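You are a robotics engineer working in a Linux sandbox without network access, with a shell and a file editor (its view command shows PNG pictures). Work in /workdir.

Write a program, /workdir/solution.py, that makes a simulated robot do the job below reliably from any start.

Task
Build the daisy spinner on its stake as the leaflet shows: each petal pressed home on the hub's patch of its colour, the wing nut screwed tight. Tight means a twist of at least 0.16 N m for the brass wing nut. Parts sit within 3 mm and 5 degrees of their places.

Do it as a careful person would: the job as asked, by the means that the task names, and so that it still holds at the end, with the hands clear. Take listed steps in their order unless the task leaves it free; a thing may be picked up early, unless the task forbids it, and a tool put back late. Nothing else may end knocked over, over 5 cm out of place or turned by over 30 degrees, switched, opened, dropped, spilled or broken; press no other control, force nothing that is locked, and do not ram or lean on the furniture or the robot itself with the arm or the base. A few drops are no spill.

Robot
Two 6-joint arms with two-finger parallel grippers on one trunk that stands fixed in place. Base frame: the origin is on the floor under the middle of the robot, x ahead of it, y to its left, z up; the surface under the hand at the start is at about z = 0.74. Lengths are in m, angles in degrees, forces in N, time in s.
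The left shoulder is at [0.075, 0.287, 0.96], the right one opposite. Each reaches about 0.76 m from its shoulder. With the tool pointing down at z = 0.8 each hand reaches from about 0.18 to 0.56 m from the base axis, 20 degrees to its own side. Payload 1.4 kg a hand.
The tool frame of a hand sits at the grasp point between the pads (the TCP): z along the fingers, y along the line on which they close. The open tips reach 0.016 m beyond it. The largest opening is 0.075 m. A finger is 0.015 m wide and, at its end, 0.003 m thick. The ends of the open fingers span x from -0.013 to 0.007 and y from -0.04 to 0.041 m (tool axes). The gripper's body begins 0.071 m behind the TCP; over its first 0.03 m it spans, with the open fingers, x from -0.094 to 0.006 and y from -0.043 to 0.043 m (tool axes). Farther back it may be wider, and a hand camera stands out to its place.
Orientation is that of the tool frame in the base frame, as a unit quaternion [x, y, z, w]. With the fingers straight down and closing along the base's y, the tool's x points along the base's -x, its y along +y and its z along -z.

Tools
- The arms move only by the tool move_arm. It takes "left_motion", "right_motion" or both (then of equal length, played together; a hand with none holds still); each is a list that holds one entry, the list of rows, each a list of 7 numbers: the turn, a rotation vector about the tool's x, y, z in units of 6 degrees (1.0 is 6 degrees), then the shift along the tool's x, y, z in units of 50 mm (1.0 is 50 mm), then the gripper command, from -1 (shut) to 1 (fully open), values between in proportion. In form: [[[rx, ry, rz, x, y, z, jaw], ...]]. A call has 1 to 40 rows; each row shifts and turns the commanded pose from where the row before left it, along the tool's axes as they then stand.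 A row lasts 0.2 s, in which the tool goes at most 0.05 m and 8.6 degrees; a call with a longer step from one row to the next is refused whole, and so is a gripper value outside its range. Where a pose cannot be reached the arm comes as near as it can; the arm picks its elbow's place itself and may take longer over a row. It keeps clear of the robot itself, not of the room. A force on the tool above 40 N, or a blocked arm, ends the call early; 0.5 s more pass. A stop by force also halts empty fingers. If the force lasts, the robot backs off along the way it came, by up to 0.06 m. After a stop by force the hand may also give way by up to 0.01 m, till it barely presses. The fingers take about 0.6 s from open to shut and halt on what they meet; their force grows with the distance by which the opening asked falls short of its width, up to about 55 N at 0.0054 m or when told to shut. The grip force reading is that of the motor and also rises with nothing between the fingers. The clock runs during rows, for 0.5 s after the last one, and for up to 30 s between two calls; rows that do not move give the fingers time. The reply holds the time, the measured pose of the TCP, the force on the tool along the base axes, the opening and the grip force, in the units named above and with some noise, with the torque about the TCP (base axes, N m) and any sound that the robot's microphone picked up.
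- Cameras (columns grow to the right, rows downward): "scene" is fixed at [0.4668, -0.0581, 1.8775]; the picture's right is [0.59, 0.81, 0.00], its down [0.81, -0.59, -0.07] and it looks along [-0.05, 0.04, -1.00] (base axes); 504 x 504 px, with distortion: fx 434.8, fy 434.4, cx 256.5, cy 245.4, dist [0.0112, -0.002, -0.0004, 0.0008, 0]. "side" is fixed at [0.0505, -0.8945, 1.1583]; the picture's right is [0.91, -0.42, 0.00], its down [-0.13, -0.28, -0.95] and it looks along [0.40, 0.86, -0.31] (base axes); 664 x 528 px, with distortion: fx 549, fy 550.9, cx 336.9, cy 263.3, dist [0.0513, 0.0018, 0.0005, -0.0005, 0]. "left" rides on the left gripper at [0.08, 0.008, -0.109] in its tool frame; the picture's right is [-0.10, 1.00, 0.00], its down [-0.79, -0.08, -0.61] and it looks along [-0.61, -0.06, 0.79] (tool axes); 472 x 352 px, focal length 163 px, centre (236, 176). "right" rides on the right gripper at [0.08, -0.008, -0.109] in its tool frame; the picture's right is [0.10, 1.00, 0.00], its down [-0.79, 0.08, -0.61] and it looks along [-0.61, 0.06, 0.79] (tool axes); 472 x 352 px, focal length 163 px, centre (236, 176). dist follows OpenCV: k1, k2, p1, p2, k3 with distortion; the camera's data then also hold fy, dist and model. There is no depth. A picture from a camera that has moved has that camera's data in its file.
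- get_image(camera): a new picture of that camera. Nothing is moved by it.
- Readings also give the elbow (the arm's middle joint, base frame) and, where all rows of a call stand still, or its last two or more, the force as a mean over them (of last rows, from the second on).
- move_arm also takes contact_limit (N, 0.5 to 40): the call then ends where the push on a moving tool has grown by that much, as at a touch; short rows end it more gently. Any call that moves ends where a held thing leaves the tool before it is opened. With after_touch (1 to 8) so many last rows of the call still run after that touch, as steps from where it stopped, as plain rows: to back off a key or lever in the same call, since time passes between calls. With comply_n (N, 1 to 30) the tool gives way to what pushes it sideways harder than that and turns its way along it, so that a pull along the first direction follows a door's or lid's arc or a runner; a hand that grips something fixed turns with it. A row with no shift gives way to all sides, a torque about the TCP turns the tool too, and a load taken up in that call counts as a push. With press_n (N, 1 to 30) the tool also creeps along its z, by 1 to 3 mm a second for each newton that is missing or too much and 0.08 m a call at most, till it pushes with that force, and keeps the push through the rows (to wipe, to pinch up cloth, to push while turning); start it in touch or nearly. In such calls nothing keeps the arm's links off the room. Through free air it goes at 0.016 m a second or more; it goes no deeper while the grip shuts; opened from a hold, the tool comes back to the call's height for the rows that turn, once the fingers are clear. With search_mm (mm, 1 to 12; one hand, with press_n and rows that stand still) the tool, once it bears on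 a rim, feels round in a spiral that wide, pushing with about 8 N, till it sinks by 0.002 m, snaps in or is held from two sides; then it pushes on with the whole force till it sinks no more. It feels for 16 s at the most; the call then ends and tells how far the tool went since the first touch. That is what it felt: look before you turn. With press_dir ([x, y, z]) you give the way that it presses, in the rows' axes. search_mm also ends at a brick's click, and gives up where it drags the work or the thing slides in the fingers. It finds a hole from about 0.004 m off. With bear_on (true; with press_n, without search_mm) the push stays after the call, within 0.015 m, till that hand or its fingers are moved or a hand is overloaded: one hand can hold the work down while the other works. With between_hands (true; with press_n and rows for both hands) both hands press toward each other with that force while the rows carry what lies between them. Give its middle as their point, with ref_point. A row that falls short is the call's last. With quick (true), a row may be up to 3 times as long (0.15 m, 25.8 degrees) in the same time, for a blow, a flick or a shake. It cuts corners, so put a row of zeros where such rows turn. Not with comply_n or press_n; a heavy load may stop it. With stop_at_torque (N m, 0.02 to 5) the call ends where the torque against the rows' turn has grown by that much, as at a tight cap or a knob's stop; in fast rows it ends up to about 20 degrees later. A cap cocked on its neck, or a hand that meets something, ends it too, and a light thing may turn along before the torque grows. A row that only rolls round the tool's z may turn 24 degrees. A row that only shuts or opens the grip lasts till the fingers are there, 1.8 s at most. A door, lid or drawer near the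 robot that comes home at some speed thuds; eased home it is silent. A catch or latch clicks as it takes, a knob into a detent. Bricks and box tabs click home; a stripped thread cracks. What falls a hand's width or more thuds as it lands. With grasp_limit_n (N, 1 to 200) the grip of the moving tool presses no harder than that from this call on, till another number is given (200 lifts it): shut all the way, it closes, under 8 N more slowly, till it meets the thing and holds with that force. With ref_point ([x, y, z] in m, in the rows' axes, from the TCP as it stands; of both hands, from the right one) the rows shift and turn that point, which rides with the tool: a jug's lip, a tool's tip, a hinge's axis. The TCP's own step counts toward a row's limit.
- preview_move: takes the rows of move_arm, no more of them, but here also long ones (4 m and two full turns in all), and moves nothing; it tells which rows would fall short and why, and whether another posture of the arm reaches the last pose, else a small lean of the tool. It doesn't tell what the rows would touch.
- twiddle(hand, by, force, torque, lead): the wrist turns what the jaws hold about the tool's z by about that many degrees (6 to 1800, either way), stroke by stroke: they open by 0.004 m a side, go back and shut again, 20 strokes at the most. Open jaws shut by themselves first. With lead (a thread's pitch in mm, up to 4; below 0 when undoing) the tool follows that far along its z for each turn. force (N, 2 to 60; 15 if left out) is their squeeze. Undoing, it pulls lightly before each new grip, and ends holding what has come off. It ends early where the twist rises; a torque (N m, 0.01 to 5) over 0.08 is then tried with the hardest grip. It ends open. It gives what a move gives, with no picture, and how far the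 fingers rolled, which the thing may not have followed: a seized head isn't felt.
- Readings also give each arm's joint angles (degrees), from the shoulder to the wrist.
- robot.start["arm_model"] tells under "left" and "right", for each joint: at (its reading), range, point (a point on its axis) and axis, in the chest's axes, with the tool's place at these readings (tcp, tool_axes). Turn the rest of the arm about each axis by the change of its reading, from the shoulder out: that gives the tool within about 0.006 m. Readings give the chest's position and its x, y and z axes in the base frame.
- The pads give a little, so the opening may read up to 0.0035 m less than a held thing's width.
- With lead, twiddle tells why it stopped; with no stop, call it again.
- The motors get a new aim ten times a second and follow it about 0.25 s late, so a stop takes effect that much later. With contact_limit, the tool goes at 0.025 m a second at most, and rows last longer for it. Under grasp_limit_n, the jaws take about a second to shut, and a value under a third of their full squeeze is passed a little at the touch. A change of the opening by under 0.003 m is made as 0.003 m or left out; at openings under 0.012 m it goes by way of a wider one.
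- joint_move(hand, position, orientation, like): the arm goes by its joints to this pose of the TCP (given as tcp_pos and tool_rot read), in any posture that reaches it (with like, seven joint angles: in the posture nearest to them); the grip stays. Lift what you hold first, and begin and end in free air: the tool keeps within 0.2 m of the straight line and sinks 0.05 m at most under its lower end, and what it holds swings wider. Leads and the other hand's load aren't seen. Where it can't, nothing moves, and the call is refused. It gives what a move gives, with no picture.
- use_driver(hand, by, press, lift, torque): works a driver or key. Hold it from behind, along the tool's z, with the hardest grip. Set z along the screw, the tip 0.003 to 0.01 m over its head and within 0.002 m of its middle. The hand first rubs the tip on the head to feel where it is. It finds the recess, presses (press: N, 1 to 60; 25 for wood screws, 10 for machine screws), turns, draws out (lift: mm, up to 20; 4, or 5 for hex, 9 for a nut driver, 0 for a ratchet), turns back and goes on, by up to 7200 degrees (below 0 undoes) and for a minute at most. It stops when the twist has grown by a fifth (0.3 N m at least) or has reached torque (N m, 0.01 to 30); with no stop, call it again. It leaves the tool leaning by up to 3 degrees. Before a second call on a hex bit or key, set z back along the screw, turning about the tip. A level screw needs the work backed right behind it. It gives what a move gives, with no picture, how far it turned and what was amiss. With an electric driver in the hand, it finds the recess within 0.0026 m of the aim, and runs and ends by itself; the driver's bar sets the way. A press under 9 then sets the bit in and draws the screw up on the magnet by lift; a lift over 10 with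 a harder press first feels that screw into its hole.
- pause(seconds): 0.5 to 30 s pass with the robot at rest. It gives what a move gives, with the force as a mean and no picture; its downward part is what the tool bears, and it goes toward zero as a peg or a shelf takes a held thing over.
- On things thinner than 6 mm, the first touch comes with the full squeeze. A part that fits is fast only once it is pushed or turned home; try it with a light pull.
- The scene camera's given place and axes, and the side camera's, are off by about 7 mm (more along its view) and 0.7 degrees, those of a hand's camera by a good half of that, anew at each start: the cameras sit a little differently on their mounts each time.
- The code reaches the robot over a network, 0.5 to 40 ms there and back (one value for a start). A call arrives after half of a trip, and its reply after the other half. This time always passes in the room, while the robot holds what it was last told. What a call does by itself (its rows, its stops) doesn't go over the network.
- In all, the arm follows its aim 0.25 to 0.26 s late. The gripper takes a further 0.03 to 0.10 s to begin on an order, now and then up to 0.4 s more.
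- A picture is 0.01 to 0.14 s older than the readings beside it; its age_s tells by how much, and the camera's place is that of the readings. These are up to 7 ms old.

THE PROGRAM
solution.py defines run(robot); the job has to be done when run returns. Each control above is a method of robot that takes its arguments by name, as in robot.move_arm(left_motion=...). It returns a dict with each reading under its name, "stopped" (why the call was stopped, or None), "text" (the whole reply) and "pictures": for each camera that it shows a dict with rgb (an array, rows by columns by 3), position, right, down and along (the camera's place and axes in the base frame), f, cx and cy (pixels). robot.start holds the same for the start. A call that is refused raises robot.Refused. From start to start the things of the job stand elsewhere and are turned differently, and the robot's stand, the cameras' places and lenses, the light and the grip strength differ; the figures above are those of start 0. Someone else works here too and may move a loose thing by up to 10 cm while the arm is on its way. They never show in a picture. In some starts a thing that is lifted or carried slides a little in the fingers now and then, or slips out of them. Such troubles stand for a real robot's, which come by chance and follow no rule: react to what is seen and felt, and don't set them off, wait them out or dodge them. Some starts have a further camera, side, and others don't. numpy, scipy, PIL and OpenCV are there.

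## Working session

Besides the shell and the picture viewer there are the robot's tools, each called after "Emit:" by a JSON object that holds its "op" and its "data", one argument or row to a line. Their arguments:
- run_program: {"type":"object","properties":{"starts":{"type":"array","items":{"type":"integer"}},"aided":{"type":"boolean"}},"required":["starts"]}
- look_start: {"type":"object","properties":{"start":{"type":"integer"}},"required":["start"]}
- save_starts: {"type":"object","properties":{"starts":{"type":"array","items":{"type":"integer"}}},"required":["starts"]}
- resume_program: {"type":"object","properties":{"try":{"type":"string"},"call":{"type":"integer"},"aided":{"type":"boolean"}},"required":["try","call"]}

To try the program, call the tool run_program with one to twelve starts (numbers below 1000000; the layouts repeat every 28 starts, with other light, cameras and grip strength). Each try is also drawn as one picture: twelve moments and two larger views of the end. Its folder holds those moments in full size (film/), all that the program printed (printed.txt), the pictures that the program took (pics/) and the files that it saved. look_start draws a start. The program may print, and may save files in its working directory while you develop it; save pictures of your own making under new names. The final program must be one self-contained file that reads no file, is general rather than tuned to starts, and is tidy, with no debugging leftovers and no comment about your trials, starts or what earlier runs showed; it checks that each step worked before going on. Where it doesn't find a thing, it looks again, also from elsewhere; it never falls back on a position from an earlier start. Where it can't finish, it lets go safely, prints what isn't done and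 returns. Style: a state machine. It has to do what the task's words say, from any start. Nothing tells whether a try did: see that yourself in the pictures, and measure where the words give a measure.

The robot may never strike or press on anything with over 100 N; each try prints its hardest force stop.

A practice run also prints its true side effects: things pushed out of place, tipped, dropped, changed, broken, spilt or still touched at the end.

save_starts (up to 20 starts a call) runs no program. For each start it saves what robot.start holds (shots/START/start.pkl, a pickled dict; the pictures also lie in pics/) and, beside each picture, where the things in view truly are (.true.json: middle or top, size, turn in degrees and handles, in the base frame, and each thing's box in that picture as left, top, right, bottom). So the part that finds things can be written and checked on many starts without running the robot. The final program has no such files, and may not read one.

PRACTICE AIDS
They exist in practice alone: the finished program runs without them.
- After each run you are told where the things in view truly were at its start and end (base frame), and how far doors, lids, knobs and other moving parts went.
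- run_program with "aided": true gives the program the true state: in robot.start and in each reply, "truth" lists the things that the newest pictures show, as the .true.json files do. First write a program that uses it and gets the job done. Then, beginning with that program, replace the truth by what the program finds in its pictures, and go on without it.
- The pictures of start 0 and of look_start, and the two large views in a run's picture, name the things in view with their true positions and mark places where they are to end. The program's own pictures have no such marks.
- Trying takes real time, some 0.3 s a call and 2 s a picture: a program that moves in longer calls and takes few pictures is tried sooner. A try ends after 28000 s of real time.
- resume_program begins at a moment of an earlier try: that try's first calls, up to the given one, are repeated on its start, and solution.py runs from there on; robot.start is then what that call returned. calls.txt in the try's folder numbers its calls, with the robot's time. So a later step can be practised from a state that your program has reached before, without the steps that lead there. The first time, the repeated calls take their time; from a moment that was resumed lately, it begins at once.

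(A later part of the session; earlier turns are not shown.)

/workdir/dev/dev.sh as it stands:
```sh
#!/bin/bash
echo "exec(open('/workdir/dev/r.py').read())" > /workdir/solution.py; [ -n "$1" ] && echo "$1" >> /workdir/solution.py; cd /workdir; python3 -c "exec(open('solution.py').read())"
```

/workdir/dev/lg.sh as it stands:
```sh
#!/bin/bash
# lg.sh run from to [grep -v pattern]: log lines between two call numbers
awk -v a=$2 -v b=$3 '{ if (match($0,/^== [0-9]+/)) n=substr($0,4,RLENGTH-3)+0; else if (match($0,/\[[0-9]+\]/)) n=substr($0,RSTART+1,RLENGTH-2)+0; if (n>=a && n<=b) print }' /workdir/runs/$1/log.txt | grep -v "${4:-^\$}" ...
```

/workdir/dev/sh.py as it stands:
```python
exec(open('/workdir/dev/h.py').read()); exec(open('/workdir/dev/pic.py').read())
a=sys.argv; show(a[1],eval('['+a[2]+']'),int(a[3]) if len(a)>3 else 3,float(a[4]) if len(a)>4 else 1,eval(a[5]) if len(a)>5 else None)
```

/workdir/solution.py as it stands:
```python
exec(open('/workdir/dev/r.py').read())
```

View /workdir/view/a.png

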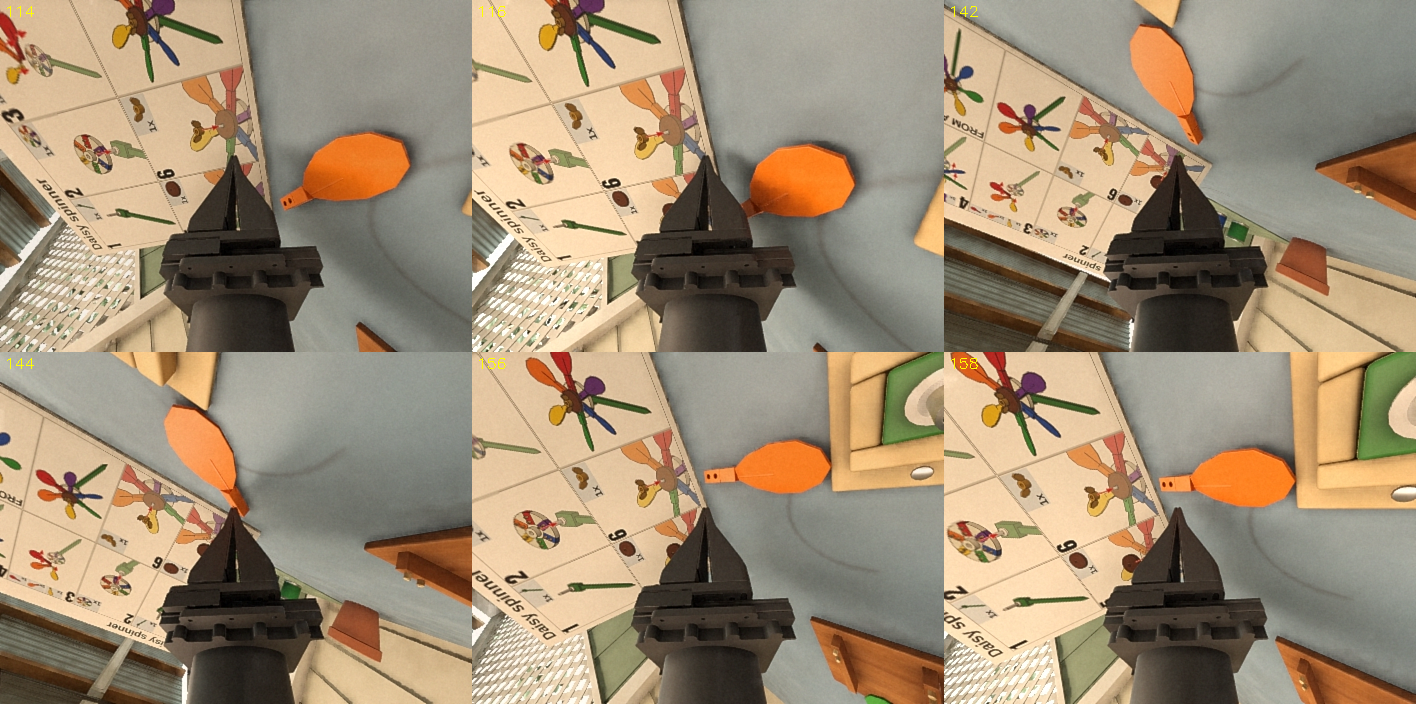

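```bash
cd /workdir; W=190 dev/lg.sh 044_start24 313 360 "settle\|check_hold" | grep -v "^== .* \(recover\|calibrate\|choose\|study\)" | head -34;  W=190 dev/lg.sh 044_start24 390 435 "settle\|check_hold\|update" | grep -v "^== .* \(recover\|calibrate\|choose\|study\)" | head -30; python3 dev/sh.py 044_start24 329,331,345,402,404,422 3 1
```

```text
 ! [313] stopped in row 16 (right hand): the held thing left the tool; the commanded pose is now the measured one None []
[313] build_petal: the right arm was stopped: stopped in row 16 (right hand): the held thing left the tool; the commanded pose is now the measured one
== 313 t426 cpu40 search orange right
 [316] update red -> 0.8832 [92.8 0. -13. 273.7 -125. 741.6]
 [316] update orange -> 0.855 [-167.3 -5.3 -4.5 444. -29. 747.4]
 [316] update green -> 0.8702 [84.8 3.7 -2.2 356. 344.3 755. ]
 [316] update blue -> 0.873 [-122.4 0. -13. 231.2 -26. 741.6]
 [316] update purple -> 0.8408 [58.8 11.9 -19.1 446.3 419.6 755.6]
 [316] update first rack -> 0.8935 [-89.8 0. 0. 398. -116.1 740. ]
 [316] update second rack -> 0.8778 [84.4 0. 0. 417.8 372.9 740. ]
 [316] update centre -> 0.9467 [-6.5 0. 0. 234.9 336.6 740. ]
 [316] update nut -> 0.7022 [36.5 29.6 11.5 326.3 272.8 741.2]
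 [322] update orange -> 0.8 [-166.2 0. -13. 443.1 -31.5 741.6]
 [322] update first rack -> 0.8388 [-89.4 0. 0. 395.8 -120.8 740. ]
== 322 t441 cpu42 decide orange right
 [322] best_take [-166.2 0. -13. 443.1 -31.5 741.6] False -> (2.921,left,G(p-24 [0. 0. 6.] o28),[-166.2 0. -7. 443.2 -32.1 741.4]) 
== 322 t441 cpu42 take orange right
 [327] sight orange [-166.2 0. -13. 443.1 -31.5 741.6] -> [-166.5 -3.4 -10.6 448.5 -29.9 739.5] 
 [329] sight orange [-166.5 -3.4 -10.6 448.5 -29.9 739.5] -> [-166.7 -3.2 -10.2 448.2 -30. 740.2] 
 [330] down miss [7.5 -2.3 4.6] F[1. -0. 2.]
 [331] sight orange [-166.7 -3.2 -10.2 448.2 -30. 740.2] -> [-166.6 -2.7 -9.6 447.6 -30.2 741.5] 
[331] take: the fingers did not get down beside the orange
 [338] update orange -> 0.8012 [-166.5 0. -13. 446.5 -30.8 741.6]
 [338] update first rack -> 0.8366 [-89.7 0. 0. 398.6 -119.9 740. ]
== 338 t465 cpu43 decide orange left
 [338] best_take [-166.5 0. -13. 446.5 -30.8 741.6] False -> (5.505,left,G(p-12 [0. 0. 5.] o28),[-166.5 0. 11. 447.1 -33.1 741.5]) 
== 338 t465 cpu43 take orange left
 [341] sight orange [-166.5 0. -13. 446.5 -30.8 741.6] -> [-166.4 -0.5 -10.7 447.6 -30.9 743.3] 
 [343] sight orange [-166.4 -0.5 -10.7 447.6 -30.9 743.3] -> [-166.7 -2.1 -10.6 447.4 -31.3 741.4] 
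 [344] down miss [4.4 -1.8 4.1] F[1. 2. 3.]
 [345] sight orange [-166.7 -2.1 -10.6 447.4 -31.3 741.4] -> [-167. -2.5 -10.6 446.9 -31.5 741.2] 
[345] take: the fingers did not get down beside the orange
 [352] update orange -> 0.7984 [-166.4 0. -13. 446.7 -30.8 741.6]
 [352] update first rack -> 0.8443 [-89.7 0. 0. 398.7 -119.8 740. ]
== 393 t535 cpu49 decide orange right
 [393] best_take [122.1 0. -13. 303.1 -261.3 741.6] False -> (3.41,left,G(p-36 [0. 0. 6.] o28),[122.1 0. 0. 302. -262. 741.4]) 
== 393 t535 cpu50 take orange right
 [398] sight orange [122.1 0. -13. 303.1 -261.3 741.6] -> [120.5 2.5 -20.2 312.4 -264.7 747.9] 
 [400] sight orange [120.5 2.5 -20.2 312.4 -264.7 747.9] -> [119.7 3.7 -12.6 309.1 -262. 751.1] 
 [401] down miss [2.5 0.3 0.5] F[1. -1. -0.]
 [402] sight orange [119.7 3.7 -12.6 309.1 -262. 751.1] -> [120.4 4.2 -21.5 310.4 -264.4 750.6] 
 [403] down miss [3.6 -2.4 6.9] F[-1. 2. 0.]
 [404] sight orange [120.4 4.2 -21.5 310.4 -264.4 750.6] -> [120.6 3.1 -21.7 310.9 -264.5 749.3] 
[404] take: the fingers did not get down beside the orange
== 413 t569 cpu51 decide orange right
 [413] best_take [121.8 0. -13. 303.1 -262.4 741.6] False -> (8.808,left,G(p-36 [0. 0. 6.] o28),[121.8 0. -7. 302.6 -262.7 741.4]) 
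== 413 t569 cpu53 take orange right
 [418] sight orange [121.8 0. -13. 303.1 -262.4 741.6] -> [120.7 1.9 -20.3 312.1 -265. 748. ] 
 [420] sight orange [120.7 1.9 -20.3 312.1 -265. 748. ] -> [120.6 3.6 -20.9 311.5 -264.5 749.4] 
 [421] down miss [5.7 -6.8 11.4] F[0. -1. 1.]
 [422] sight orange [120.6 3.6 -20.9 311.5 -264.5 749.4] -> [120.6 4.2 -22. 311.3 -264.2 749.9] 
[422] take: the fingers did not get down beside the orange
== 431 t606 cpu54 decide orange right
 [431] best_take [122. 0. -13. 303.2 -261.9 741.6] False -> (10.48,right,G(p-12 [0. 0. 5.] o28),[122. 0. -7. 302.7 -262.2 741.4]) 
== 431 t606 cpu56 take orange right
 [434] sight orange [122. 0. -13. 303.2 -261.9 741.6] -> [120.6 3.2 -18.2 302.4 -263.3 741.6] 
```

View /workdir/view/a.png

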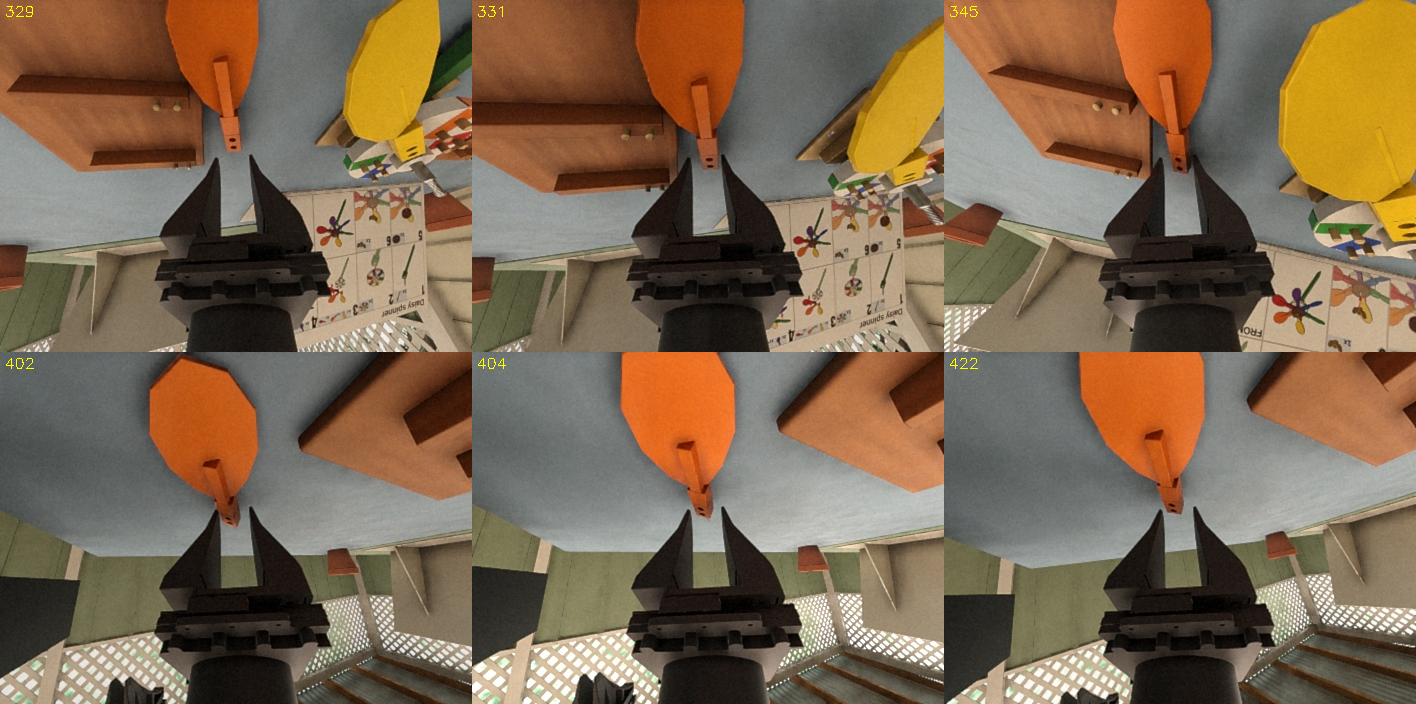

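```bash
cd /workdir; W=170 dev/lg.sh 044_start10 75 272 "settle\|update\|sight \|down miss\|bare" | grep -v "^== .* \(recover\|calibrate\|choose\|study\|decide\)" | sed 's/; the commanded.*//' | head -50; W=170 dev/lg.sh 044_start6 690 737 "update\|check_hold\|track" | tail -22
```

```text
 [81] best_take [29.8 0. -13. 417.5 106.3 741.6] True -> (8.07,left,G(p-12 [2. 0. 5.] o28),[29.8 0. -7. 417.2 106.8 741.4]) 
== 81 t131 cpu14 take purple aside left
 [89] grip 0 200 -> None w13.6
 [91] check_hold -> 0.7818 chg [0.7 0.2 -0.2 0.4 0.2 -0.4] plan [0.7 0.2 -0.2 0.4 0.2 -0.2] w13.6
== 91 t144 cpu14 carry purple aside left
 [91] best_put left G(p-12 [1. -0. 5.] o28) True -> ([-90. 0. -13. 307. 418. 741.6],[-90. 0. -13. 307. 418. 741.6]) 
 ! [93] stopped in row 4 (left hand): the held thing left the tool
[93] carry: the left arm was stopped: stopped in row 4 (left hand): the held thing left the tool
== 93 t147 cpu15 search purple aside left
 [102] best_take [34.7 0. -13. 419.5 90.6 741.6] True -> (8.128,left,G(p0 [2. 0. 5.] o28),[34.7 0. -7. 419.2 91.1 741.4]) 
== 102 t164 cpu18 take purple aside left
 [110] grip 0 200 -> None w13.6
 [112] check_hold -> 0.8417 chg [0.9 -1.2 -1.3 -0.2 0. -0.4] plan [0.9 -1.2 -1.3 0.6 0. 0.4] w13.6
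== 112 t176 cpu19 carry purple aside left
 [112] best_put left G(p-1 [1. 0. 5.] o28) True -> ([-90. 0. -13. 231. -2.1 741.6],[-90. 0. -13. 231. -2.1 741.6]) 
 [115] check_hold -> 0.8284 chg [0.1 -0.4 0.3 0.1 0. -0.3] plan [0.9 -1.5 -1. 0.8 0. 0.2] w13.6
 [118] grip 0.0218 -> None w21.5
 [125] best_take [-135.2 -0.9 90. 518.7 -62.1 748.4] True -> (9.302,left,G(p-0 [-0. -4. 14.] o58),[-135.2 -0. 90. 518.7 -62.1 748.4]) 
== 125 t197 cpu25 take nut aside left
 [137] grip 0 20 -> None w44.9
 ! [138] stopped in row 6 (left hand): the held thing left the tool
[138] take: the left arm was stopped: stopped in row 6 (left hand): the held thing left the tool
== 138 t215 cpu26 carry nut aside left
 [138] best_put left G(p-0 [-0. -4. 10.] o58) True -> ([0. 0. 27. 279. 339. 743.8],[0. 0. 0. 279. 339. 740.]) 
[141] carry: the nut has slipped out of the fingers
== 141 t226 cpu31 search nut aside left
 [150] best_take [-132.8 -15.1 90. 510.5 -53.1 748.4] True -> (11.08,right,G(p-0 [-0. -4. 14.] o58),[-132.8 -0. 90. 510.5 -53.1 748.4]) 
== 150 t240 cpu37 take nut aside right
 [158] grip 0 20 -> None w43.8
 [160] check_hold -> 0.8043 chg [-0.8 9.5 13.1 -2.7 -0.5 -0.9] plan [-0.8 9.5 13.1 -2.7 -0.4 -3.6] w43.8
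== 160 t257 cpu38 carry nut aside right
 [160] best_put right G(p-6 [-1. -4. 18.] o58) True -> ([180. 0. 19. 377. -367. 742.8],[180. 0. 0. 377. -367. 740.]) 
 [163] check_hold -> 0.8957 chg [0.5 -1.9 1.8 0.4 0.1 0.1] plan [0.1 7.7 14.9 -2.3 -0.2 -3.5] w43.8
 [166] grip 0.0537 -> None w53.4
 [173] best_take [-97. 0. -13. 596.3 35.7 741.6] True -> (11.9,left,G(p0 [0. 0. 5.] o28),[-97. 0. 21. 599.7 35.3 742.7]) 
== 173 t284 cpu45 take red aside right
 [183] grip 0 200 -> None w17.1
 [185] check_hold ([-0.1 -0.5 162.9 -1.4 1.5 21.4],[-0. -1. 145.9 -1.4 3.1 21. ],[0. 0. 142. -1.3 3.5 20.6],[-0. 0. -142. -1.3 -3.5 20.6]) -> 0.8566 chg [-32.6 -0.8 0.1 0
== 185 t304 cpu45 carry red aside left
 [185] best_put left G(p-1 [1. 0. 6.] o28) True -> ([-150. 0. -13. 349.4 393.5 741.6],[-150. 0. -13. 349.4 393.5 741.6]) 
 [188] check_hold -> 0.8714 chg [0.5 0.3 -0.3 -0.2 0.1 0.2] plan [-32.1 -0.6 -0.3 -1.2 -3. 0.3] w17.1
 [191] grip 0.0228 -> None w22.9
 [198] best_take [128.8 0. 0. 237.8 253. 740. ] False -> (1.47,left,G(p7 [0. -1. 17.] o31),[128.8 0. 0. 237.8 253. 740. ]) 
== 198 t324 cpu48 take hub left
 [206] grip 0 30 -> None w21.5
 [208] check_hold -> 0.8871 chg [-0.1 0. 6.2 0.8 -1. 0.8] plan [-0.1 0. 6.2 0.4 -0.4 0.7] w21.5
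== 208 t334 cpu48 carry hub left
 [208] best_put left G(p6 [-0. -0. 16.] o31) False -> ([60. 0. 0. 473.6 33.2 776. ],None) 
== 208 t334 cpu48 build_on_axle hub left
 ! [210] stopped in row 10 (left hand): the held thing left the tool
 [697] down miss [0.8 -0.6 8.3] F[0. -1. 6.]
 [699] sight_seat -> [176.1 1.8 -1.1 434.5 -39.2 788.9] rel [-0.6 -0.2 -0.3 -0.2 -0.7 12.6]
 [703] settle x4 miss [2.3 -1.3 2.6] F[3. -2. 0.]
 [704] down miss [0.1 -1.6 7.4] F[0. -1. 6.]
 [706] sight_seat -> [173.2 1.2 -1.8 432.3 -37.7 788.3] rel [0.5 0.3 2.7 -0.3 -0.3 10.5]
 [708] sight_seat -> [173.1 0.9 -2.1 432.3 -38. 788.7] rel [0.5 0.4 0. 0. 0.3 13. ]
 [710] settle x2 miss [-0.1 -0.3 0.3] F[0. 2. 0.]
 [711] down miss [0.6 -1. 8.7] F[-1. -2. 7.]
 [713] sight_seat -> [172.6 1.4 -1.2 433.1 -37.5 789.2] rel [-0.6 -0.5 0.4 -0. 2.2 8.9]
 [717] settle x4 miss [-1.6 0.2 -3. ] F[0. 0. 2.]
 [718] down miss [-0.9 0.9 8.1] F[-2. 1. 3.]
 [720] sight_seat -> [172.8 1.6 -1.2 432.9 -37.6 788.6] rel [-0.4 0.1 -0.2 -1.9 -0.3 16.3]
 [724] settle x4 miss [-1. 1.4 -0.5] F[-1. 1. -0.]
 [725] down miss [-0.3 0.3 8.8] F[0. -0. 6.]
 [727] sight_seat -> [172. 1.7 -1.2 432.2 -37.3 788.4] rel [-0.1 -0.6 1. 2.5 -1.5 12.7]
 [731] settle x4 miss [-0.6 0.9 -2.2] F[-1. 0. -0.]
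 [732] down miss [-0.4 0.2 8.8] F[0. 0. 5.]
 [734] sight_seat -> [172. 1.9 -1.1 433.1 -37.2 789. ] rel [0. -0.2 -0.2 -0.4 -1.1 13.8]
 [736] settle x2 miss [-0.2 -0.1 -0.6] F[-2. 2. -1.]
 [737] down miss [0.7 -0.6 8.3] F[-1. 1. 3.]
[737] build_petal: the orange petal did not go over its pegs
== 737 t938 cpu66 recover orange left
```

```bash
cd /workdir; W=190 dev/lg.sh 044_start6 672 699 "update\|settle" | tail -22; python3 dev/sh.py 044_start6 699,713,727 3 2 "(130,70,340,230)"
```

```text
== 674 t877 cpu64 carry orange left
 [674] best_put left G(p-14 [0. -0. 3.] o28) False -> ([176.4 1.2 -2.2 433.9 -39.3 789. ],None) 
== 674 t877 cpu65 build_petal orange left
 [677] check_hold -> 0.8269 chg [0.1 0.6 0. -0. -0. 0.6] plan [-0.4 -1.1 -0.4 0.1 -0. 2.6] w13.5
 [679] check_hold -> 0.8308 chg [-0.3 -0. 0.2 -0. -0.2 0.1] plan [-0.7 -1.1 -0.2 0.1 -0.2 2.7] w13.5
 [679] track ((.,[176.6 1.3 -2.4 433.7 -38.4 815.8])) True -> 0.7309 [115.2 -1.3 -1.5 463.6 -40.6 776.9]
 [679] sight_seat -> [175.2 0.7 -1.9 434.4 -38.6 788.3] rel [-0.6 0.6 1.5 0.4 -1. 27.5]
 [681] check_hold -> 0.8229 chg [0.5 -0.5 -0.1 -0. 0.2 -0. ] plan [-0.2 -1.5 -0.3 0.1 -0.1 2.7] w13.5
 [681] track ((.,[175.2 0.7 -1.1 436. -40.3 803.8])) False -> 0.6725 [115.2 -1.2 -1.9 463.5 -40.8 777. ]
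 [681] sight_seat -> [175.1 1. -2. 434.2 -38.7 788.2] rel [0.9 -0.3 0. -2.2 0.9 15.6]
 [686] down miss [1.9 -1.9 9. ] F[1. -2. 7.]
 [688] check_hold -> 0.8273 chg [0.3 -0.2 0. 0. 0. -0. ] plan [0.1 -1.8 -0.3 0.1 -0.1 2.7] w13.5
 [688] track ((.,[175.1 0.8 -1.7 434.3 -39.3 802.7])) False -> 0.6985 [115.2 -0.7 -1.9 463.6 -41.5 777.6]
 [688] sight_seat -> [175.2 1.3 -1.5 434.3 -39.3 788.7] rel [-0.2 -0.5 -0. -0.3 -0.4 14. ]
 [693] down miss [-0.4 -0.1 8.6] F[-1. 1. 3.]
 [695] check_hold -> 0.8422 chg [0.5 -0.2 -0. -0. 0.1 0. ] plan [0.6 -2. -0.3 0.1 0. 2.7] w13.5
 [695] track ((.,[175.2 0.9 -0.9 432. -39.1 798. ])) False -> 0.6702 [115.7 -0.3 -1.9 463.2 -40.6 777.4]
 [695] sight_seat -> [175.6 1.5 -1.3 433.9 -38.6 788.4] rel [0.4 -0.7 -0.5 1.5 0.4 9.6]
 [697] down miss [0.8 -0.6 8.3] F[0. -1. 6.]
 [699] check_hold -> 0.8358 chg [-0.4 0.1 0.1 -0. -0.2 -0. ] plan [0.2 -1.8 -0.2 0.1 -0.1 2.7] w13.5
 [699] track ((.,[175.8 1.7 -1.7 434.3 -38.7 801.5])) False -> 0.7096 [116.1 -0. -2.1 463.9 -41. 778. ]
 [699] sight_seat -> [176.1 1.8 -1.1 434.5 -39.2 788.9] rel [-0.6 -0.2 -0.3 -0.2 -0.7 12.6]
```

View /workdir/view/a.png

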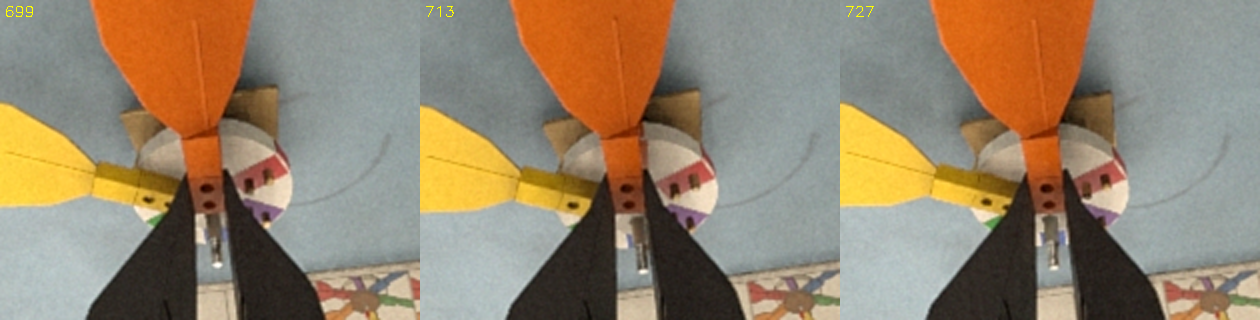

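```bash
cd /workdir; dev/dev.sh; python3 -m pyflakes --version 2>/dev/null
```

```text
(no output)
```

Emit:
{"op": "run_program", "data": {
  "starts": [3,15,24,20,1,2,6,10,12,13],
  "aided": true
}}

```text
start 3: the program ran to its end; ended at 1124 s after 815 calls; force stops 0; side effects: none; picture: runs/045_start3/film.png
truly, at the start (base frame, m): spinner hub middle [0.441, 0.007, 0.752], turned -6.0 degrees; daisy centre middle [0.484, 0.207, 0.748], turned 176.0 degrees; red petal middle [0.422, -0.207, 0.768], turned -80.0 degrees; orange petal middle [0.29, 0.371, 0.748], turned 132.0 degrees; yellow petal middle [0.262, 0.017, 0.748], turned -173.0 degrees; green petal middle [0.589, 0.344, 0.748], turned -103.0 degrees; blue petal middle [0.257, -0.156, 0.748], turned -34.0 degrees; purple petal middle [0.361, 0.21, 0.748], turned 89.0 degrees; brass wing nut middle [0.215, 0.171, 0.748], turned 179.0 degrees; spinner stake middle [0.357, 0.1, 0.787], turned -90.0 degrees; right petal rack middle [0.478, -0.159, 0.754], turned -55.0 degrees; left petal rack middle [0.472, 0.346, 0.754], turned 85.0 degrees
truly, at the end (base frame, m): spinner hub middle [0.475, 0.099, 0.788], turned 11.0 degrees; daisy centre middle [0.475, 0.1, 0.808], turned 93.0 degrees; red petal middle [0.552, 0.112, 0.795], turned 9.0 degrees; orange petal middle [0.502, 0.172, 0.796], turned 11.0 degrees; yellow petal middle [0.423, 0.156, 0.796], turned 12.0 degrees; green petal middle [0.398, 0.086, 0.795], turned 10.0 degrees; blue petal middle [0.448, 0.027, 0.795], turned 10.0 degrees; purple petal middle [0.526, 0.041, 0.795], turned 10.0 degrees; brass wing nut middle [0.475, 0.1, 0.83], turned -16.0 degrees; left petal rack middle [0.472, 0.346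, 0.754], turned 85.0 degrees
[549] build_petal: the green petal did not go over its pegs
[814] the daisy spinner is built
y -1/2/1/1 o -0/-2/1/0 r 0/-2/0/-2 p -1/0/0/-1 b -1/-2/0/-1 g 0/-2/0/-1 nutz 0
cpu 79 mem 340

start 15: the program ran to its end; ended at 1373 s after 1001 calls; force stops 0; side effects: none; picture: runs/045_start15/film.png
truly, at the start (base frame, m): spinner hub middle [0.379, 0.274, 0.752], turned -48.0 degrees; daisy centre middle [0.337, -0.106, 0.748], turned 163.0 degrees; red petal middle [0.623, -0.096, 0.748], turned 36.0 degrees; orange petal middle [0.693, 0.04, 0.748], turned 1.0 degrees; yellow petal middle [0.385, -0.289, 0.748], turned 80.0 degrees; green petal middle [0.586, 0.295, 0.749], turned 163.0 degrees; blue petal middle [0.371, -0.173, 0.748], turned 100.0 degrees; purple petal middle [0.405, 0.089, 0.748], turned -126.0 degrees; brass wing nut middle [0.478, -0.081, 0.748], turned 28.0 degrees; spinner stake middle [0.458, 0.0, 0.787], turned -90.0 degrees; right petal rack middle [0.55, -0.23, 0.754], turned -90.0 degrees; left petal rack middle [0.592, 0.21, 0.754], turned 66.0 degrees
truly, at the end (base frame, m): spinner hub middle [0.561, 0.0, 0.788], turned -11.0 degrees; daisy centre middle [0.561, 0.0, 0.808], turned -176.0 degrees; red petal middle [0.638, -0.014, 0.795], turned -10.0 degrees; orange petal middle [0.613, 0.056, 0.796], turned -12.0 degrees; yellow petal middle [0.536, 0.072, 0.796], turned -12.0 degrees; green petal middle [0.484, 0.012, 0.795], turned -8.0 degrees; blue petal middle [0.511, -0.059, 0.794], turned -9.0 degrees; purple petal middle [0.587, -0.073, 0.794], turned -12.0 degrees; brass wing nut middle [0.561, 0.0, 0.83], turned 164.0 degrees
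[362] build_petal: the orange petal did not go over its pegs
[655] take: the fingers did not get down beside the green
[1000] the daisy spinner is built
y -2/0/1/-1 o -2/-3/1/-1 r 0/1/0/1 p -1/1/-1/-1 b -1/1/-1/2 g -0/3/0/3 nutz 0
cpu 74 mem 325

start 24: the program ran to its end; ended at 1813 s after 1282 calls; force stops 0; side effects: none; picture: runs/045_start24/film.png
truly, at the start (base frame, m): spinner hub middle [0.208, 0.193, 0.752], turned 86.0 degrees; daisy centre middle [0.238, 0.327, 0.748], turned 61.0 degrees; red petal middle [0.353, -0.002, 0.748], turned 134.0 degrees; orange petal middle [0.53, 0.205, 0.748], turned 174.0 degrees; yellow petal middle [0.543, -0.107, 0.748], turned 0.0 degrees; green petal middle [0.36, 0.376, 0.771], turned -96.0 degrees; blue petal middle [0.206, -0.079, 0.748], turned -2.0 degrees; purple petal middle [0.471, 0.451, 0.751], turned 120.0 degrees; brass wing nut middle [0.364, 0.151, 0.748], turned 166.0 degrees; spinner stake middle [0.307, 0.1, 0.787], turned -90.0 degrees; right petal rack middle [0.4, -0.13, 0.754], turned -90.0 degrees; left petal rack middle [0.421, 0.361, 0.754], turned 84.0 degrees; daisy spinner leaflet middle [0.704, 0.234, 0.873], turned -92.0 degrees
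truly, at the end (base frame, m): spinner hub middle [0.364, 0.101, 0.783], turned -62.0 degrees; daisy centre middle [0.238, 0.327, 0.748], turned 61.0 degrees; red petal middle [0.401, 0.032, 0.785], turned -62.0 degrees; orange petal middle [0.441, 0.097, 0.781], turned -61.0 degrees; yellow petal middle [0.402, 0.168, 0.787], turned -59.0 degrees; green petal middle [0.36, 0.376, 0.771], turned -96.0 degrees; blue petal middle [0.293, -0.231, 0.746], turned 16.0 degrees; purple petal middle [0.325, 0.035, 0.794], turned -63.0 degrees; brass wing nut middle [0.324, 0.262, 0.752], turned -120.0 degrees; left petal rack middle [0.421, 0.361, 0.754], turned 84.0 degrees
[61] take: the nut is not where it was
[136] carry: the left arm cannot reach along that line
[156] take: the hub is not where it was
[283] build_petal: the right arm was stopped: stopped in row 5 (right hand): the held thing left the tool; the commanded pose is now the measured one
[389] build_petal: the orange petal did not go over its pegs
[415] take: the fingers did not get down beside the orange
[659] build_petal: the right arm was stopped: stopped in row 11 (right hand): the held thing left the tool; the commanded pose is now the measured one
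[1281] not done: not built in are blue, green, centre, nut
y -1/3/-3/3 o -1/-1/-9/1 r 0/0/-5/0 p -1/2/4/-1 b -19/334/-44/78 g 167/-126/-19/-34 nutz -78
cpu 192 mem 329

start 20: the program ran to its end; ended at 1128 s after 773 calls; force stops 0; side effects: none; picture: runs/045_start20/film.png
truly, at the start (base frame, m): spinner hub middle [0.253, 0.057, 0.752], turned -101.0 degrees; daisy centre middle [0.521, -0.268, 0.748], turned -140.0 degrees; red petal middle [0.511, 0.204, 0.748], turned 145.0 degrees; orange petal middle [0.389, 0.167, 0.748], turned 144.0 degrees; yellow petal middle [0.597, -0.119, 0.771], turned -161.0 degrees; green petal middle [0.218, 0.286, 0.771], turned -77.0 degrees; blue petal middle [0.599, 0.13, 0.748], turned 141.0 degrees; purple petal middle [0.459, -0.025, 0.748], turned 43.0 degrees; brass wing nut middle [0.481, -0.226, 0.748], turned 45.0 degrees; spinner stake middle [0.394, 0.041, 0.787], turned -45.0 degrees; left petal rack middle [0.28, 0.291, 0.754], turned 103.0 degrees; right petal rack middle [0.631, -0.068, 0.754], turned -41.0 degrees; daisy spinner leaflet middle [0.657, 0.316, 0.873], turned -47.0 degrees
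truly, at the end (base frame, m): spinner hub middle [0.476, 0.123, 0.788], turned 41.0 degrees; daisy centre middle [0.476, 0.123, 0.808], turned -101.0 degrees; red petal middle [0.536, 0.173, 0.795], turned 40.0 degrees; orange petal middle [0.464, 0.199, 0.795], turned 40.0 degrees; yellow petal middle [0.402, 0.146, 0.795], turned 42.0 degrees; green petal middle [0.417, 0.072, 0.795], turned 40.0 degrees; blue petal middle [0.49, 0.047, 0.795], turned 41.0 degrees; purple petal middle [0.549, 0.098, 0.795], turned 40.0 degrees; brass wing nut middle [0.476, 0.122, 0.83], turned 74.0 degrees; clay pot middle [0.297, 0.764, 0.795], turned -45.0 degrees; left petal rack middle [0.279, 0.29, 0.754], turned 102.0 degrees
[508] take: there is no free way for the left arm
[772] the daisy spinner is built
y -1/2/0/1 o -1/-3/0/-1 r 0/-2/0/-1 p -1/0/0/-1 b -1/-1/0/0 g -0/-0/0/-1 nutz 0
cpu 71 mem 334

start 1: the program ran to its end; ended at 1157 s after 796 calls; force stops 0; side effects: none; picture: runs/045_start1/film.png
truly, at the start (base frame, m): spinner hub middle [0.305, 0.17, 0.752], turned -129.0 degrees; daisy centre middle [0.557, -0.079, 0.748], turned 40.0 degrees; red petal middle [0.498, -0.153, 0.749], turned -162.0 degrees; orange petal middle [0.428, 0.317, 0.771], turned 30.0 degrees; yellow petal middle [0.267, -0.277, 0.748], turned -82.0 degrees; green petal middle [0.224, 0.346, 0.748], turned 52.0 degrees; blue petal middle [0.381, -0.054, 0.748], turned 83.0 degrees; purple petal middle [0.427, 0.143, 0.748], turned -10.0 degrees; brass wing nut middle [0.28, -0.118, 0.748], turned -73.0 degrees; spinner stake middle [0.358, 0.05, 0.787], turned -90.0 degrees; right petal rack middle [0.427, -0.229, 0.754], turned -99.0 degrees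; left petal rack middle [0.365, 0.309, 0.754], turned 90.0 degrees; daisy spinner leaflet middle [0.724, 0.12, 0.873], turned -93.0 degrees
truly, at the end (base frame, m): spinner hub middle [0.475, 0.05, 0.788], turned -1.0 degrees; daisy centre middle [0.475, 0.05, 0.808], turned 61.0 degrees; red petal middle [0.553, 0.05, 0.795], turned 1.0 degrees; orange petal middle [0.516, 0.115, 0.795], turned -2.0 degrees; yellow petal middle [0.436, 0.117, 0.795], turned -1.0 degrees; green petal middle [0.397, 0.052, 0.795], turned -2.0 degrees; blue petal middle [0.433, -0.015, 0.795], turned -2.0 degrees; purple petal middle [0.514, -0.017, 0.795], turned 0.0 degrees; brass wing nut middle [0.475, 0.05, 0.83], turned -30.0 degrees; left petal rack middle [0.364, 0.309, 0.754], turned 89.0 degrees
[795] the daisy spinner is built
y -0/2/0/0 o -1/-2/0/-1 r -0/1/0/2 p -0/2/0/1 b -1/-3/0/-1 g 0/-1/0/-1 nutz 0
cpu 79 mem 342

start 2: the program ran to its end; ended at 1235 s after 873 calls; force stops 0; side effects: none; picture: runs/045_start2/film.png
truly, at the start (base frame, m): spinner hub middle [0.283, 0.261, 0.752], turned -97.0 degrees; daisy centre middle [0.36, -0.097, 0.748], turned 41.0 degrees; red petal middle [0.551, -0.08, 0.748], turned -178.0 degrees; orange petal middle [0.573, 0.092, 0.748], turned 158.0 degrees; yellow petal middle [0.475, -0.341, 0.748], turned 99.0 degrees; green petal middle [0.26, 0.118, 0.748], turned 41.0 degrees; blue petal middle [0.45, 0.093, 0.749], turned 20.0 degrees; purple petal middle [0.552, 0.295, 0.76], turned -167.0 degrees; brass wing nut middle [0.277, -0.18, 0.748], turned -81.0 degrees; spinner stake middle [0.358, 0.0, 0.787], turned -90.0 degrees; right petal rack middle [0.521, -0.236, 0.754], turned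 -92.0 degrees; left petal rack middle [0.531, 0.252, 0.754], turned 90.0 degrees
truly, at the end (base frame, m): spinner hub middle [0.468, 0.0, 0.788], turned -65.0 degrees; daisy centre middle [0.469, 0.0, 0.808], turned -63.0 degrees; red petal middle [0.501, -0.071, 0.795], turned -65.0 degrees; orange petal middle [0.545, -0.01, 0.795], turned -66.0 degrees; yellow petal middle [0.511, 0.064, 0.795], turned -64.0 degrees; green petal middle [0.437, 0.071, 0.795], turned -66.0 degrees; blue petal middle [0.392, 0.008, 0.795], turned -65.0 degrees; purple petal middle [0.424, -0.063, 0.795], turned -67.0 degrees; brass wing nut middle [0.469, 0.0, 0.83], turned 105.0 degrees
[872] the daisy spinner is built
y -1/1/0/1 o -0/-3/0/-1 r 0/-0/0/0 p -1/0/0/-2 b -2/-1/0/0 g -1/-2/0/-1 nutz 0
cpu 81 mem 338

start 6: the program ran to its end; ended at 1051 s after 745 calls; force stops 0; side effects: none; picture: runs/045_start6/film.png
truly, at the start (base frame, m): spinner hub middle [0.388, 0.053, 0.752], turned 1.0 degrees; daisy centre middle [0.534, -0.163, 0.748], turned 122.0 degrees; red petal middle [0.459, -0.336, 0.752], turned 40.0 degrees; orange petal middle [0.577, -0.014, 0.748], turned 158.0 degrees; yellow petal middle [0.373, -0.146, 0.748], turned -4.0 degrees; green petal middle [0.3, 0.211, 0.748], turned -83.0 degrees; blue petal middle [0.539, -0.176, 0.763], turned 72.0 degrees; purple petal middle [0.438, 0.258, 0.756], turned 143.0 degrees; brass wing nut middle [0.299, 0.058, 0.748], turned -136.0 degrees; right petal rack middle [0.335, -0.332, 0.754], turned -83.0 degrees; spinner stake middle [0.358, -0.05, 0.787], turned -90.0 degrees; left petal rack middle [0.419, 0.199, 0.754], turned 99.0 degrees
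truly, at the end (base frame, m): spinner hub middle [0.474, -0.05, 0.788], turned 1.0 degrees; daisy centre middle [0.474, -0.05, 0.808], turned 51.0 degrees; red petal middle [0.552, -0.049, 0.795], turned 0.0 degrees; orange petal middle [0.512, 0.017, 0.795], turned 1.0 degrees; yellow petal middle [0.433, 0.016, 0.795], turned 1.0 degrees; green petal middle [0.396, -0.051, 0.795], turned 0.0 degrees; blue petal middle [0.435, -0.117, 0.796], turned 1.0 degrees; purple petal middle [0.514, -0.116, 0.795], turned 0.0 degrees; brass wing nut middle [0.474, -0.05, 0.83], turned -151.0 degrees; right petal rack middle [0.335, -0.332, 0.754], turned -83.0 degrees
[744] the daisy spinner is built
y -0/1/0/0 o -1/-1/0/0 r 0/-0/0/-1 p -1/0/0/-1 b -0/-2/1/0 g 0/-0/0/-1 nutz 0
cpu 62 mem 338

start 10: the program ran to its end; ended at 1237 s after 890 calls; force stops 0; side effects: none; picture: runs/045_start10/film.png
truly, at the start (base frame, m): spinner hub middle [0.241, 0.267, 0.752], turned 129.0 degrees; daisy centre middle [0.383, -0.062, 0.748], turned 4.0 degrees; red petal middle [0.593, 0.005, 0.748], turned -96.0 degrees; orange petal middle [0.585, 0.268, 0.748], turned 5.0 degrees; yellow petal middle [0.256, -0.15, 0.748], turned 105.0 degrees; green petal middle [0.389, 0.377, 0.75], turned 54.0 degrees; blue petal middle [0.447, -0.257, 0.763], turned 36.0 degrees; purple petal middle [0.459, 0.149, 0.748], turned 89.0 degrees; brass wing nut middle [0.511, -0.036, 0.748], turned -135.0 degrees; spinner stake middle [0.357, 0.05, 0.787], turned -90.0 degrees; left petal rack middle [0.417, 0.272, 0.754], turned 92.0 degrees; right petal rack middle [0.459, -0.213, 0.754], turned -69.0 degrees
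truly, at the end (base frame, m): spinner hub middle [0.473, 0.05, 0.788], turned 0.0 degrees; daisy centre middle [0.473, 0.05, 0.808], turned 52.0 degrees; red petal middle [0.551, 0.051, 0.795], turned 1.0 degrees; orange petal middle [0.513, 0.116, 0.795], turned -1.0 degrees; yellow petal middle [0.434, 0.117, 0.795], turned -2.0 degrees; green petal middle [0.395, 0.05, 0.795], turned 0.0 degrees; blue petal middle [0.435, -0.017, 0.795], turned 2.0 degrees; purple petal middle [0.512, -0.016, 0.795], turned -1.0 degrees; brass wing nut middle [0.473, 0.05, 0.83], turned -150.0 degrees; left petal rack middle [0.417, 0.272, 0.754], turned 92.0 degrees
[640] build_petal: the green petal did not go over its pegs
[889] the daisy spinner is built
y -0/0/0/-2 o -1/-2/0/-1 r 0/1/0/1 p -1/1/0/-1 b -1/1/0/2 g -0/0/0/0 nutz 0
cpu 73 mem 321

start 12: the program ran to its end; ended at 1398 s after 1010 calls; force stops 0; side effects: none; picture: runs/045_start12/film.png
truly, at the start (base frame, m): spinner hub middle [0.399, 0.327, 0.752], turned 101.0 degrees; daisy centre middle [0.305, -0.279, 0.748], turned 94.0 degrees; red petal middle [0.588, -0.064, 0.748], turned 75.0 degrees; orange petal middle [0.334, 0.145, 0.748], turned -141.0 degrees; yellow petal middle [0.406, -0.325, 0.754], turned -178.0 degrees; green petal middle [0.453, -0.085, 0.748], turned 141.0 degrees; blue petal middle [0.527, -0.342, 0.749], turned -46.0 degrees; purple petal middle [0.633, 0.128, 0.749], turned -1.0 degrees; brass wing nut middle [0.33, -0.097, 0.748], turned -179.0 degrees; right petal rack middle [0.486, -0.26, 0.754], turned -94.0 degrees; spinner stake middle [0.408, 0.0, 0.787], turned -90.0 degrees; left petal rack middle [0.509, 0.186, 0.754], turned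 100.0 degrees
truly, at the end (base frame, m): spinner hub middle [0.525, 0.0, 0.788], turned 1.0 degrees; daisy centre middle [0.525, 0.0, 0.808], turned -177.0 degrees; red petal middle [0.603, 0.0, 0.795], turned -1.0 degrees; orange petal middle [0.564, 0.066, 0.795], turned 0.0 degrees; yellow petal middle [0.485, 0.066, 0.795], turned 0.0 degrees; green petal middle [0.447, 0.0, 0.796], turned 0.0 degrees; blue petal middle [0.486, -0.067, 0.795], turned 1.0 degrees; purple petal middle [0.566, -0.066, 0.795], turned 1.0 degrees; brass wing nut middle [0.525, 0.0, 0.83], turned -31.0 degrees
[268] build_petal: the yellow petal did not go over its pegs
[1009] the daisy spinner is built
y -1/0/0/-1 o -1/-2/0/-1 r -0/-1/0/-2 p -0/1/0/0 b -0/-2/0/0 g -0/-1/1/-1 nutz 0
cpu 80 mem 336

start 13: the program ran to its end; ended at 1156 s after 787 calls; force stops 0; side effects: none; picture: runs/045_start13/film.png
truly, at the start (base frame, m): spinner hub middle [0.595, 0.125, 0.752], turned -92.0 degrees; daisy centre middle [0.247, -0.085, 0.748], turned 26.0 degrees; red petal middle [0.296, -0.058, 0.75], turned -112.0 degrees; orange petal middle [0.278, 0.21, 0.748], turned -94.0 degrees; yellow petal middle [0.428, -0.206, 0.761], turned 176.0 degrees; green petal middle [0.421, 0.306, 0.771], turned -72.0 degrees; blue petal middle [0.6, -0.297, 0.748], turned 102.0 degrees; purple petal middle [0.479, 0.324, 0.771], turned 168.0 degrees; brass wing nut middle [0.434, 0.145, 0.748], turned 58.0 degrees; spinner stake middle [0.358, 0.05, 0.787], turned -90.0 degrees; right petal rack middle [0.505, -0.191, 0.754], turned -92.0 degrees; left petal rack middle [0.483, 0.316, 0.754], turned 108.0 degrees
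truly, at the end (base frame, m): spinner hub middle [0.473, 0.05, 0.788], turned -19.0 degrees; daisy centre middle [0.473, 0.05, 0.808], turned 148.0 degrees; red petal middle [0.547, 0.024, 0.795], turned -20.0 degrees; orange petal middle [0.532, 0.1, 0.795], turned -18.0 degrees; yellow petal middle [0.458, 0.126, 0.795], turned -20.0 degrees; green petal middle [0.399, 0.075, 0.795], turned -18.0 degrees; blue petal middle [0.414, 0.0, 0.795], turned -19.0 degrees; purple petal middle [0.489, -0.026, 0.795], turned -20.0 degrees; brass wing nut middle [0.473, 0.05, 0.83], turned 165.0 degrees; left petal rack middle [0.481, 0.316, 0.754], turned 107.0 degrees
[786] the daisy spinner is built
y -1/0/0/-1 o -1/-1/0/1 r 0/-0/0/-1 p -0/1/0/-1 b -1/-1/0/0 g 0/0/0/1 nutz 0
cpu 77 mem 338
```

```bash
cd /workdir; grep -E "^\[[0-9]+\] " runs/045_start24/log.txt | cut -c1-120; grep -n "track" runs/045_start24/log.txt | awk '{print $2, $(NF-6), $(NF-5), $(NF-4), $(NF-3), $(NF-2), $(NF-1), $NF}' | awk 'NR%3==0' | sed -n 1,200p | cut -c1-70 | awk '{printf "%s | ", $0; if (NR%3==0) print ""}' | head -30
```

```text
[61] take: the nut is not where it was
[136] carry: the left arm cannot reach along that line
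[156] take: the hub is not where it was
[190] the hub is on
[248] the yellow is on
[283] build_petal: the right arm was stopped: stopped in row 5 (right hand): the held thing left the tool; the commanded
[389] build_petal: the orange petal did not go over its pegs
[415] take: the fingers did not get down beside the orange
[455] the orange is on
[521] the red is on
[603] the purple is on
[659] build_petal: the right arm was stopped: stopped in row 11 (right hand): the held thing left the tool; the commande
[706] build_petal: the left arm was stopped: out of reach
[718] carry: there is no free way for the left arm
[728] carry: there is no free way for the left arm
[736] carry: the left arm was stopped: out of reach
[772] build_petal: the hub was not seen where it should be
[963] build_petal: the hub was not seen where it should be
[996] build_petal: the hub was not seen where it should be
[1021] build_petal: the right arm was stopped: stopped in row 4 (right hand): the held thing left the tool; the commande
[1046] build_petal: the hub was not seen where it should be
[1077] build_petal: the hub was not seen where it should be
[1133] build_petal: the blue petal did not snap home
[1201] build_petal: the blue petal did not snap home
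[1245] build_petal: the left arm was stopped: out of reach
[1252] carry: the left arm was stopped: out of reach
[1279] take: the right arm was stopped: stopped in row 5 (right hand): the held thing left the tool; the commanded pose 
[1281] not done: not built in are blue, green, centre, nut
[217] [ 60.7 -0.6 -0.2 422.8 111.5 775.8] | [233] [ 63.9 -0.3 0.5 424. 110.5 777.4] | [252] [ 62.2 -1.5 -1.6 422.6 109.8 777.7] | 
[331] [121.9 -0.7 -0.3 423.3 109.8 776. ] | [347] 0.7341 [121.4 -1.7 -2.1 423.6 110.6 778.2] | [366] 0.7154 [121.2 -1.1 -2.2 423.9 111. 778.4] | 
[384] 0.6787 [119.7 -0.1 -2.3 424.8 110.1 778.5] | [453] [116.1 1. -2.4 424. 113.1 778. ] | [470] 0.734 [170.9 0.1 -1.7 422.9 111.8 777.4] | 
[509] 0.7635 [179.8 0.7 -2.1 423.4 113.7 777.2] | [525] 0.6969 [180. 0.8 -1.9 423.1 113.6 777.2] | [583] 0.6785 [-124.5 1.8 -1.6 421.9 111. 776.3] | 
[601] 0.7719 [-124.8 2.5 -0.8 422.4 111.6 777.4] | [618] 0.8315 [-51.7 2.8 0.3 420.7 111.2 777.5] | [694] 0.7749 [-51.4 1.5 -0.5 421.7 113.1 777.3] | 
[1116] 0.5739 [-93.2 2.7 -0.9 378.4 111.4 774.3] | [1127] 0.6562 [-96. 0.9 1.3 374.3 112. 776.7] | [1176] 0.6492 [-63.9 1.8 -0.8 372.2 111.6 776.9] | 
[1189] 0.8253 [-58.1 2.5 -1.1 373.8 111. 777.6] | [1237] 0.771 [-54.1 1. -1.5 372.3 112.6 777.8] | 
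```

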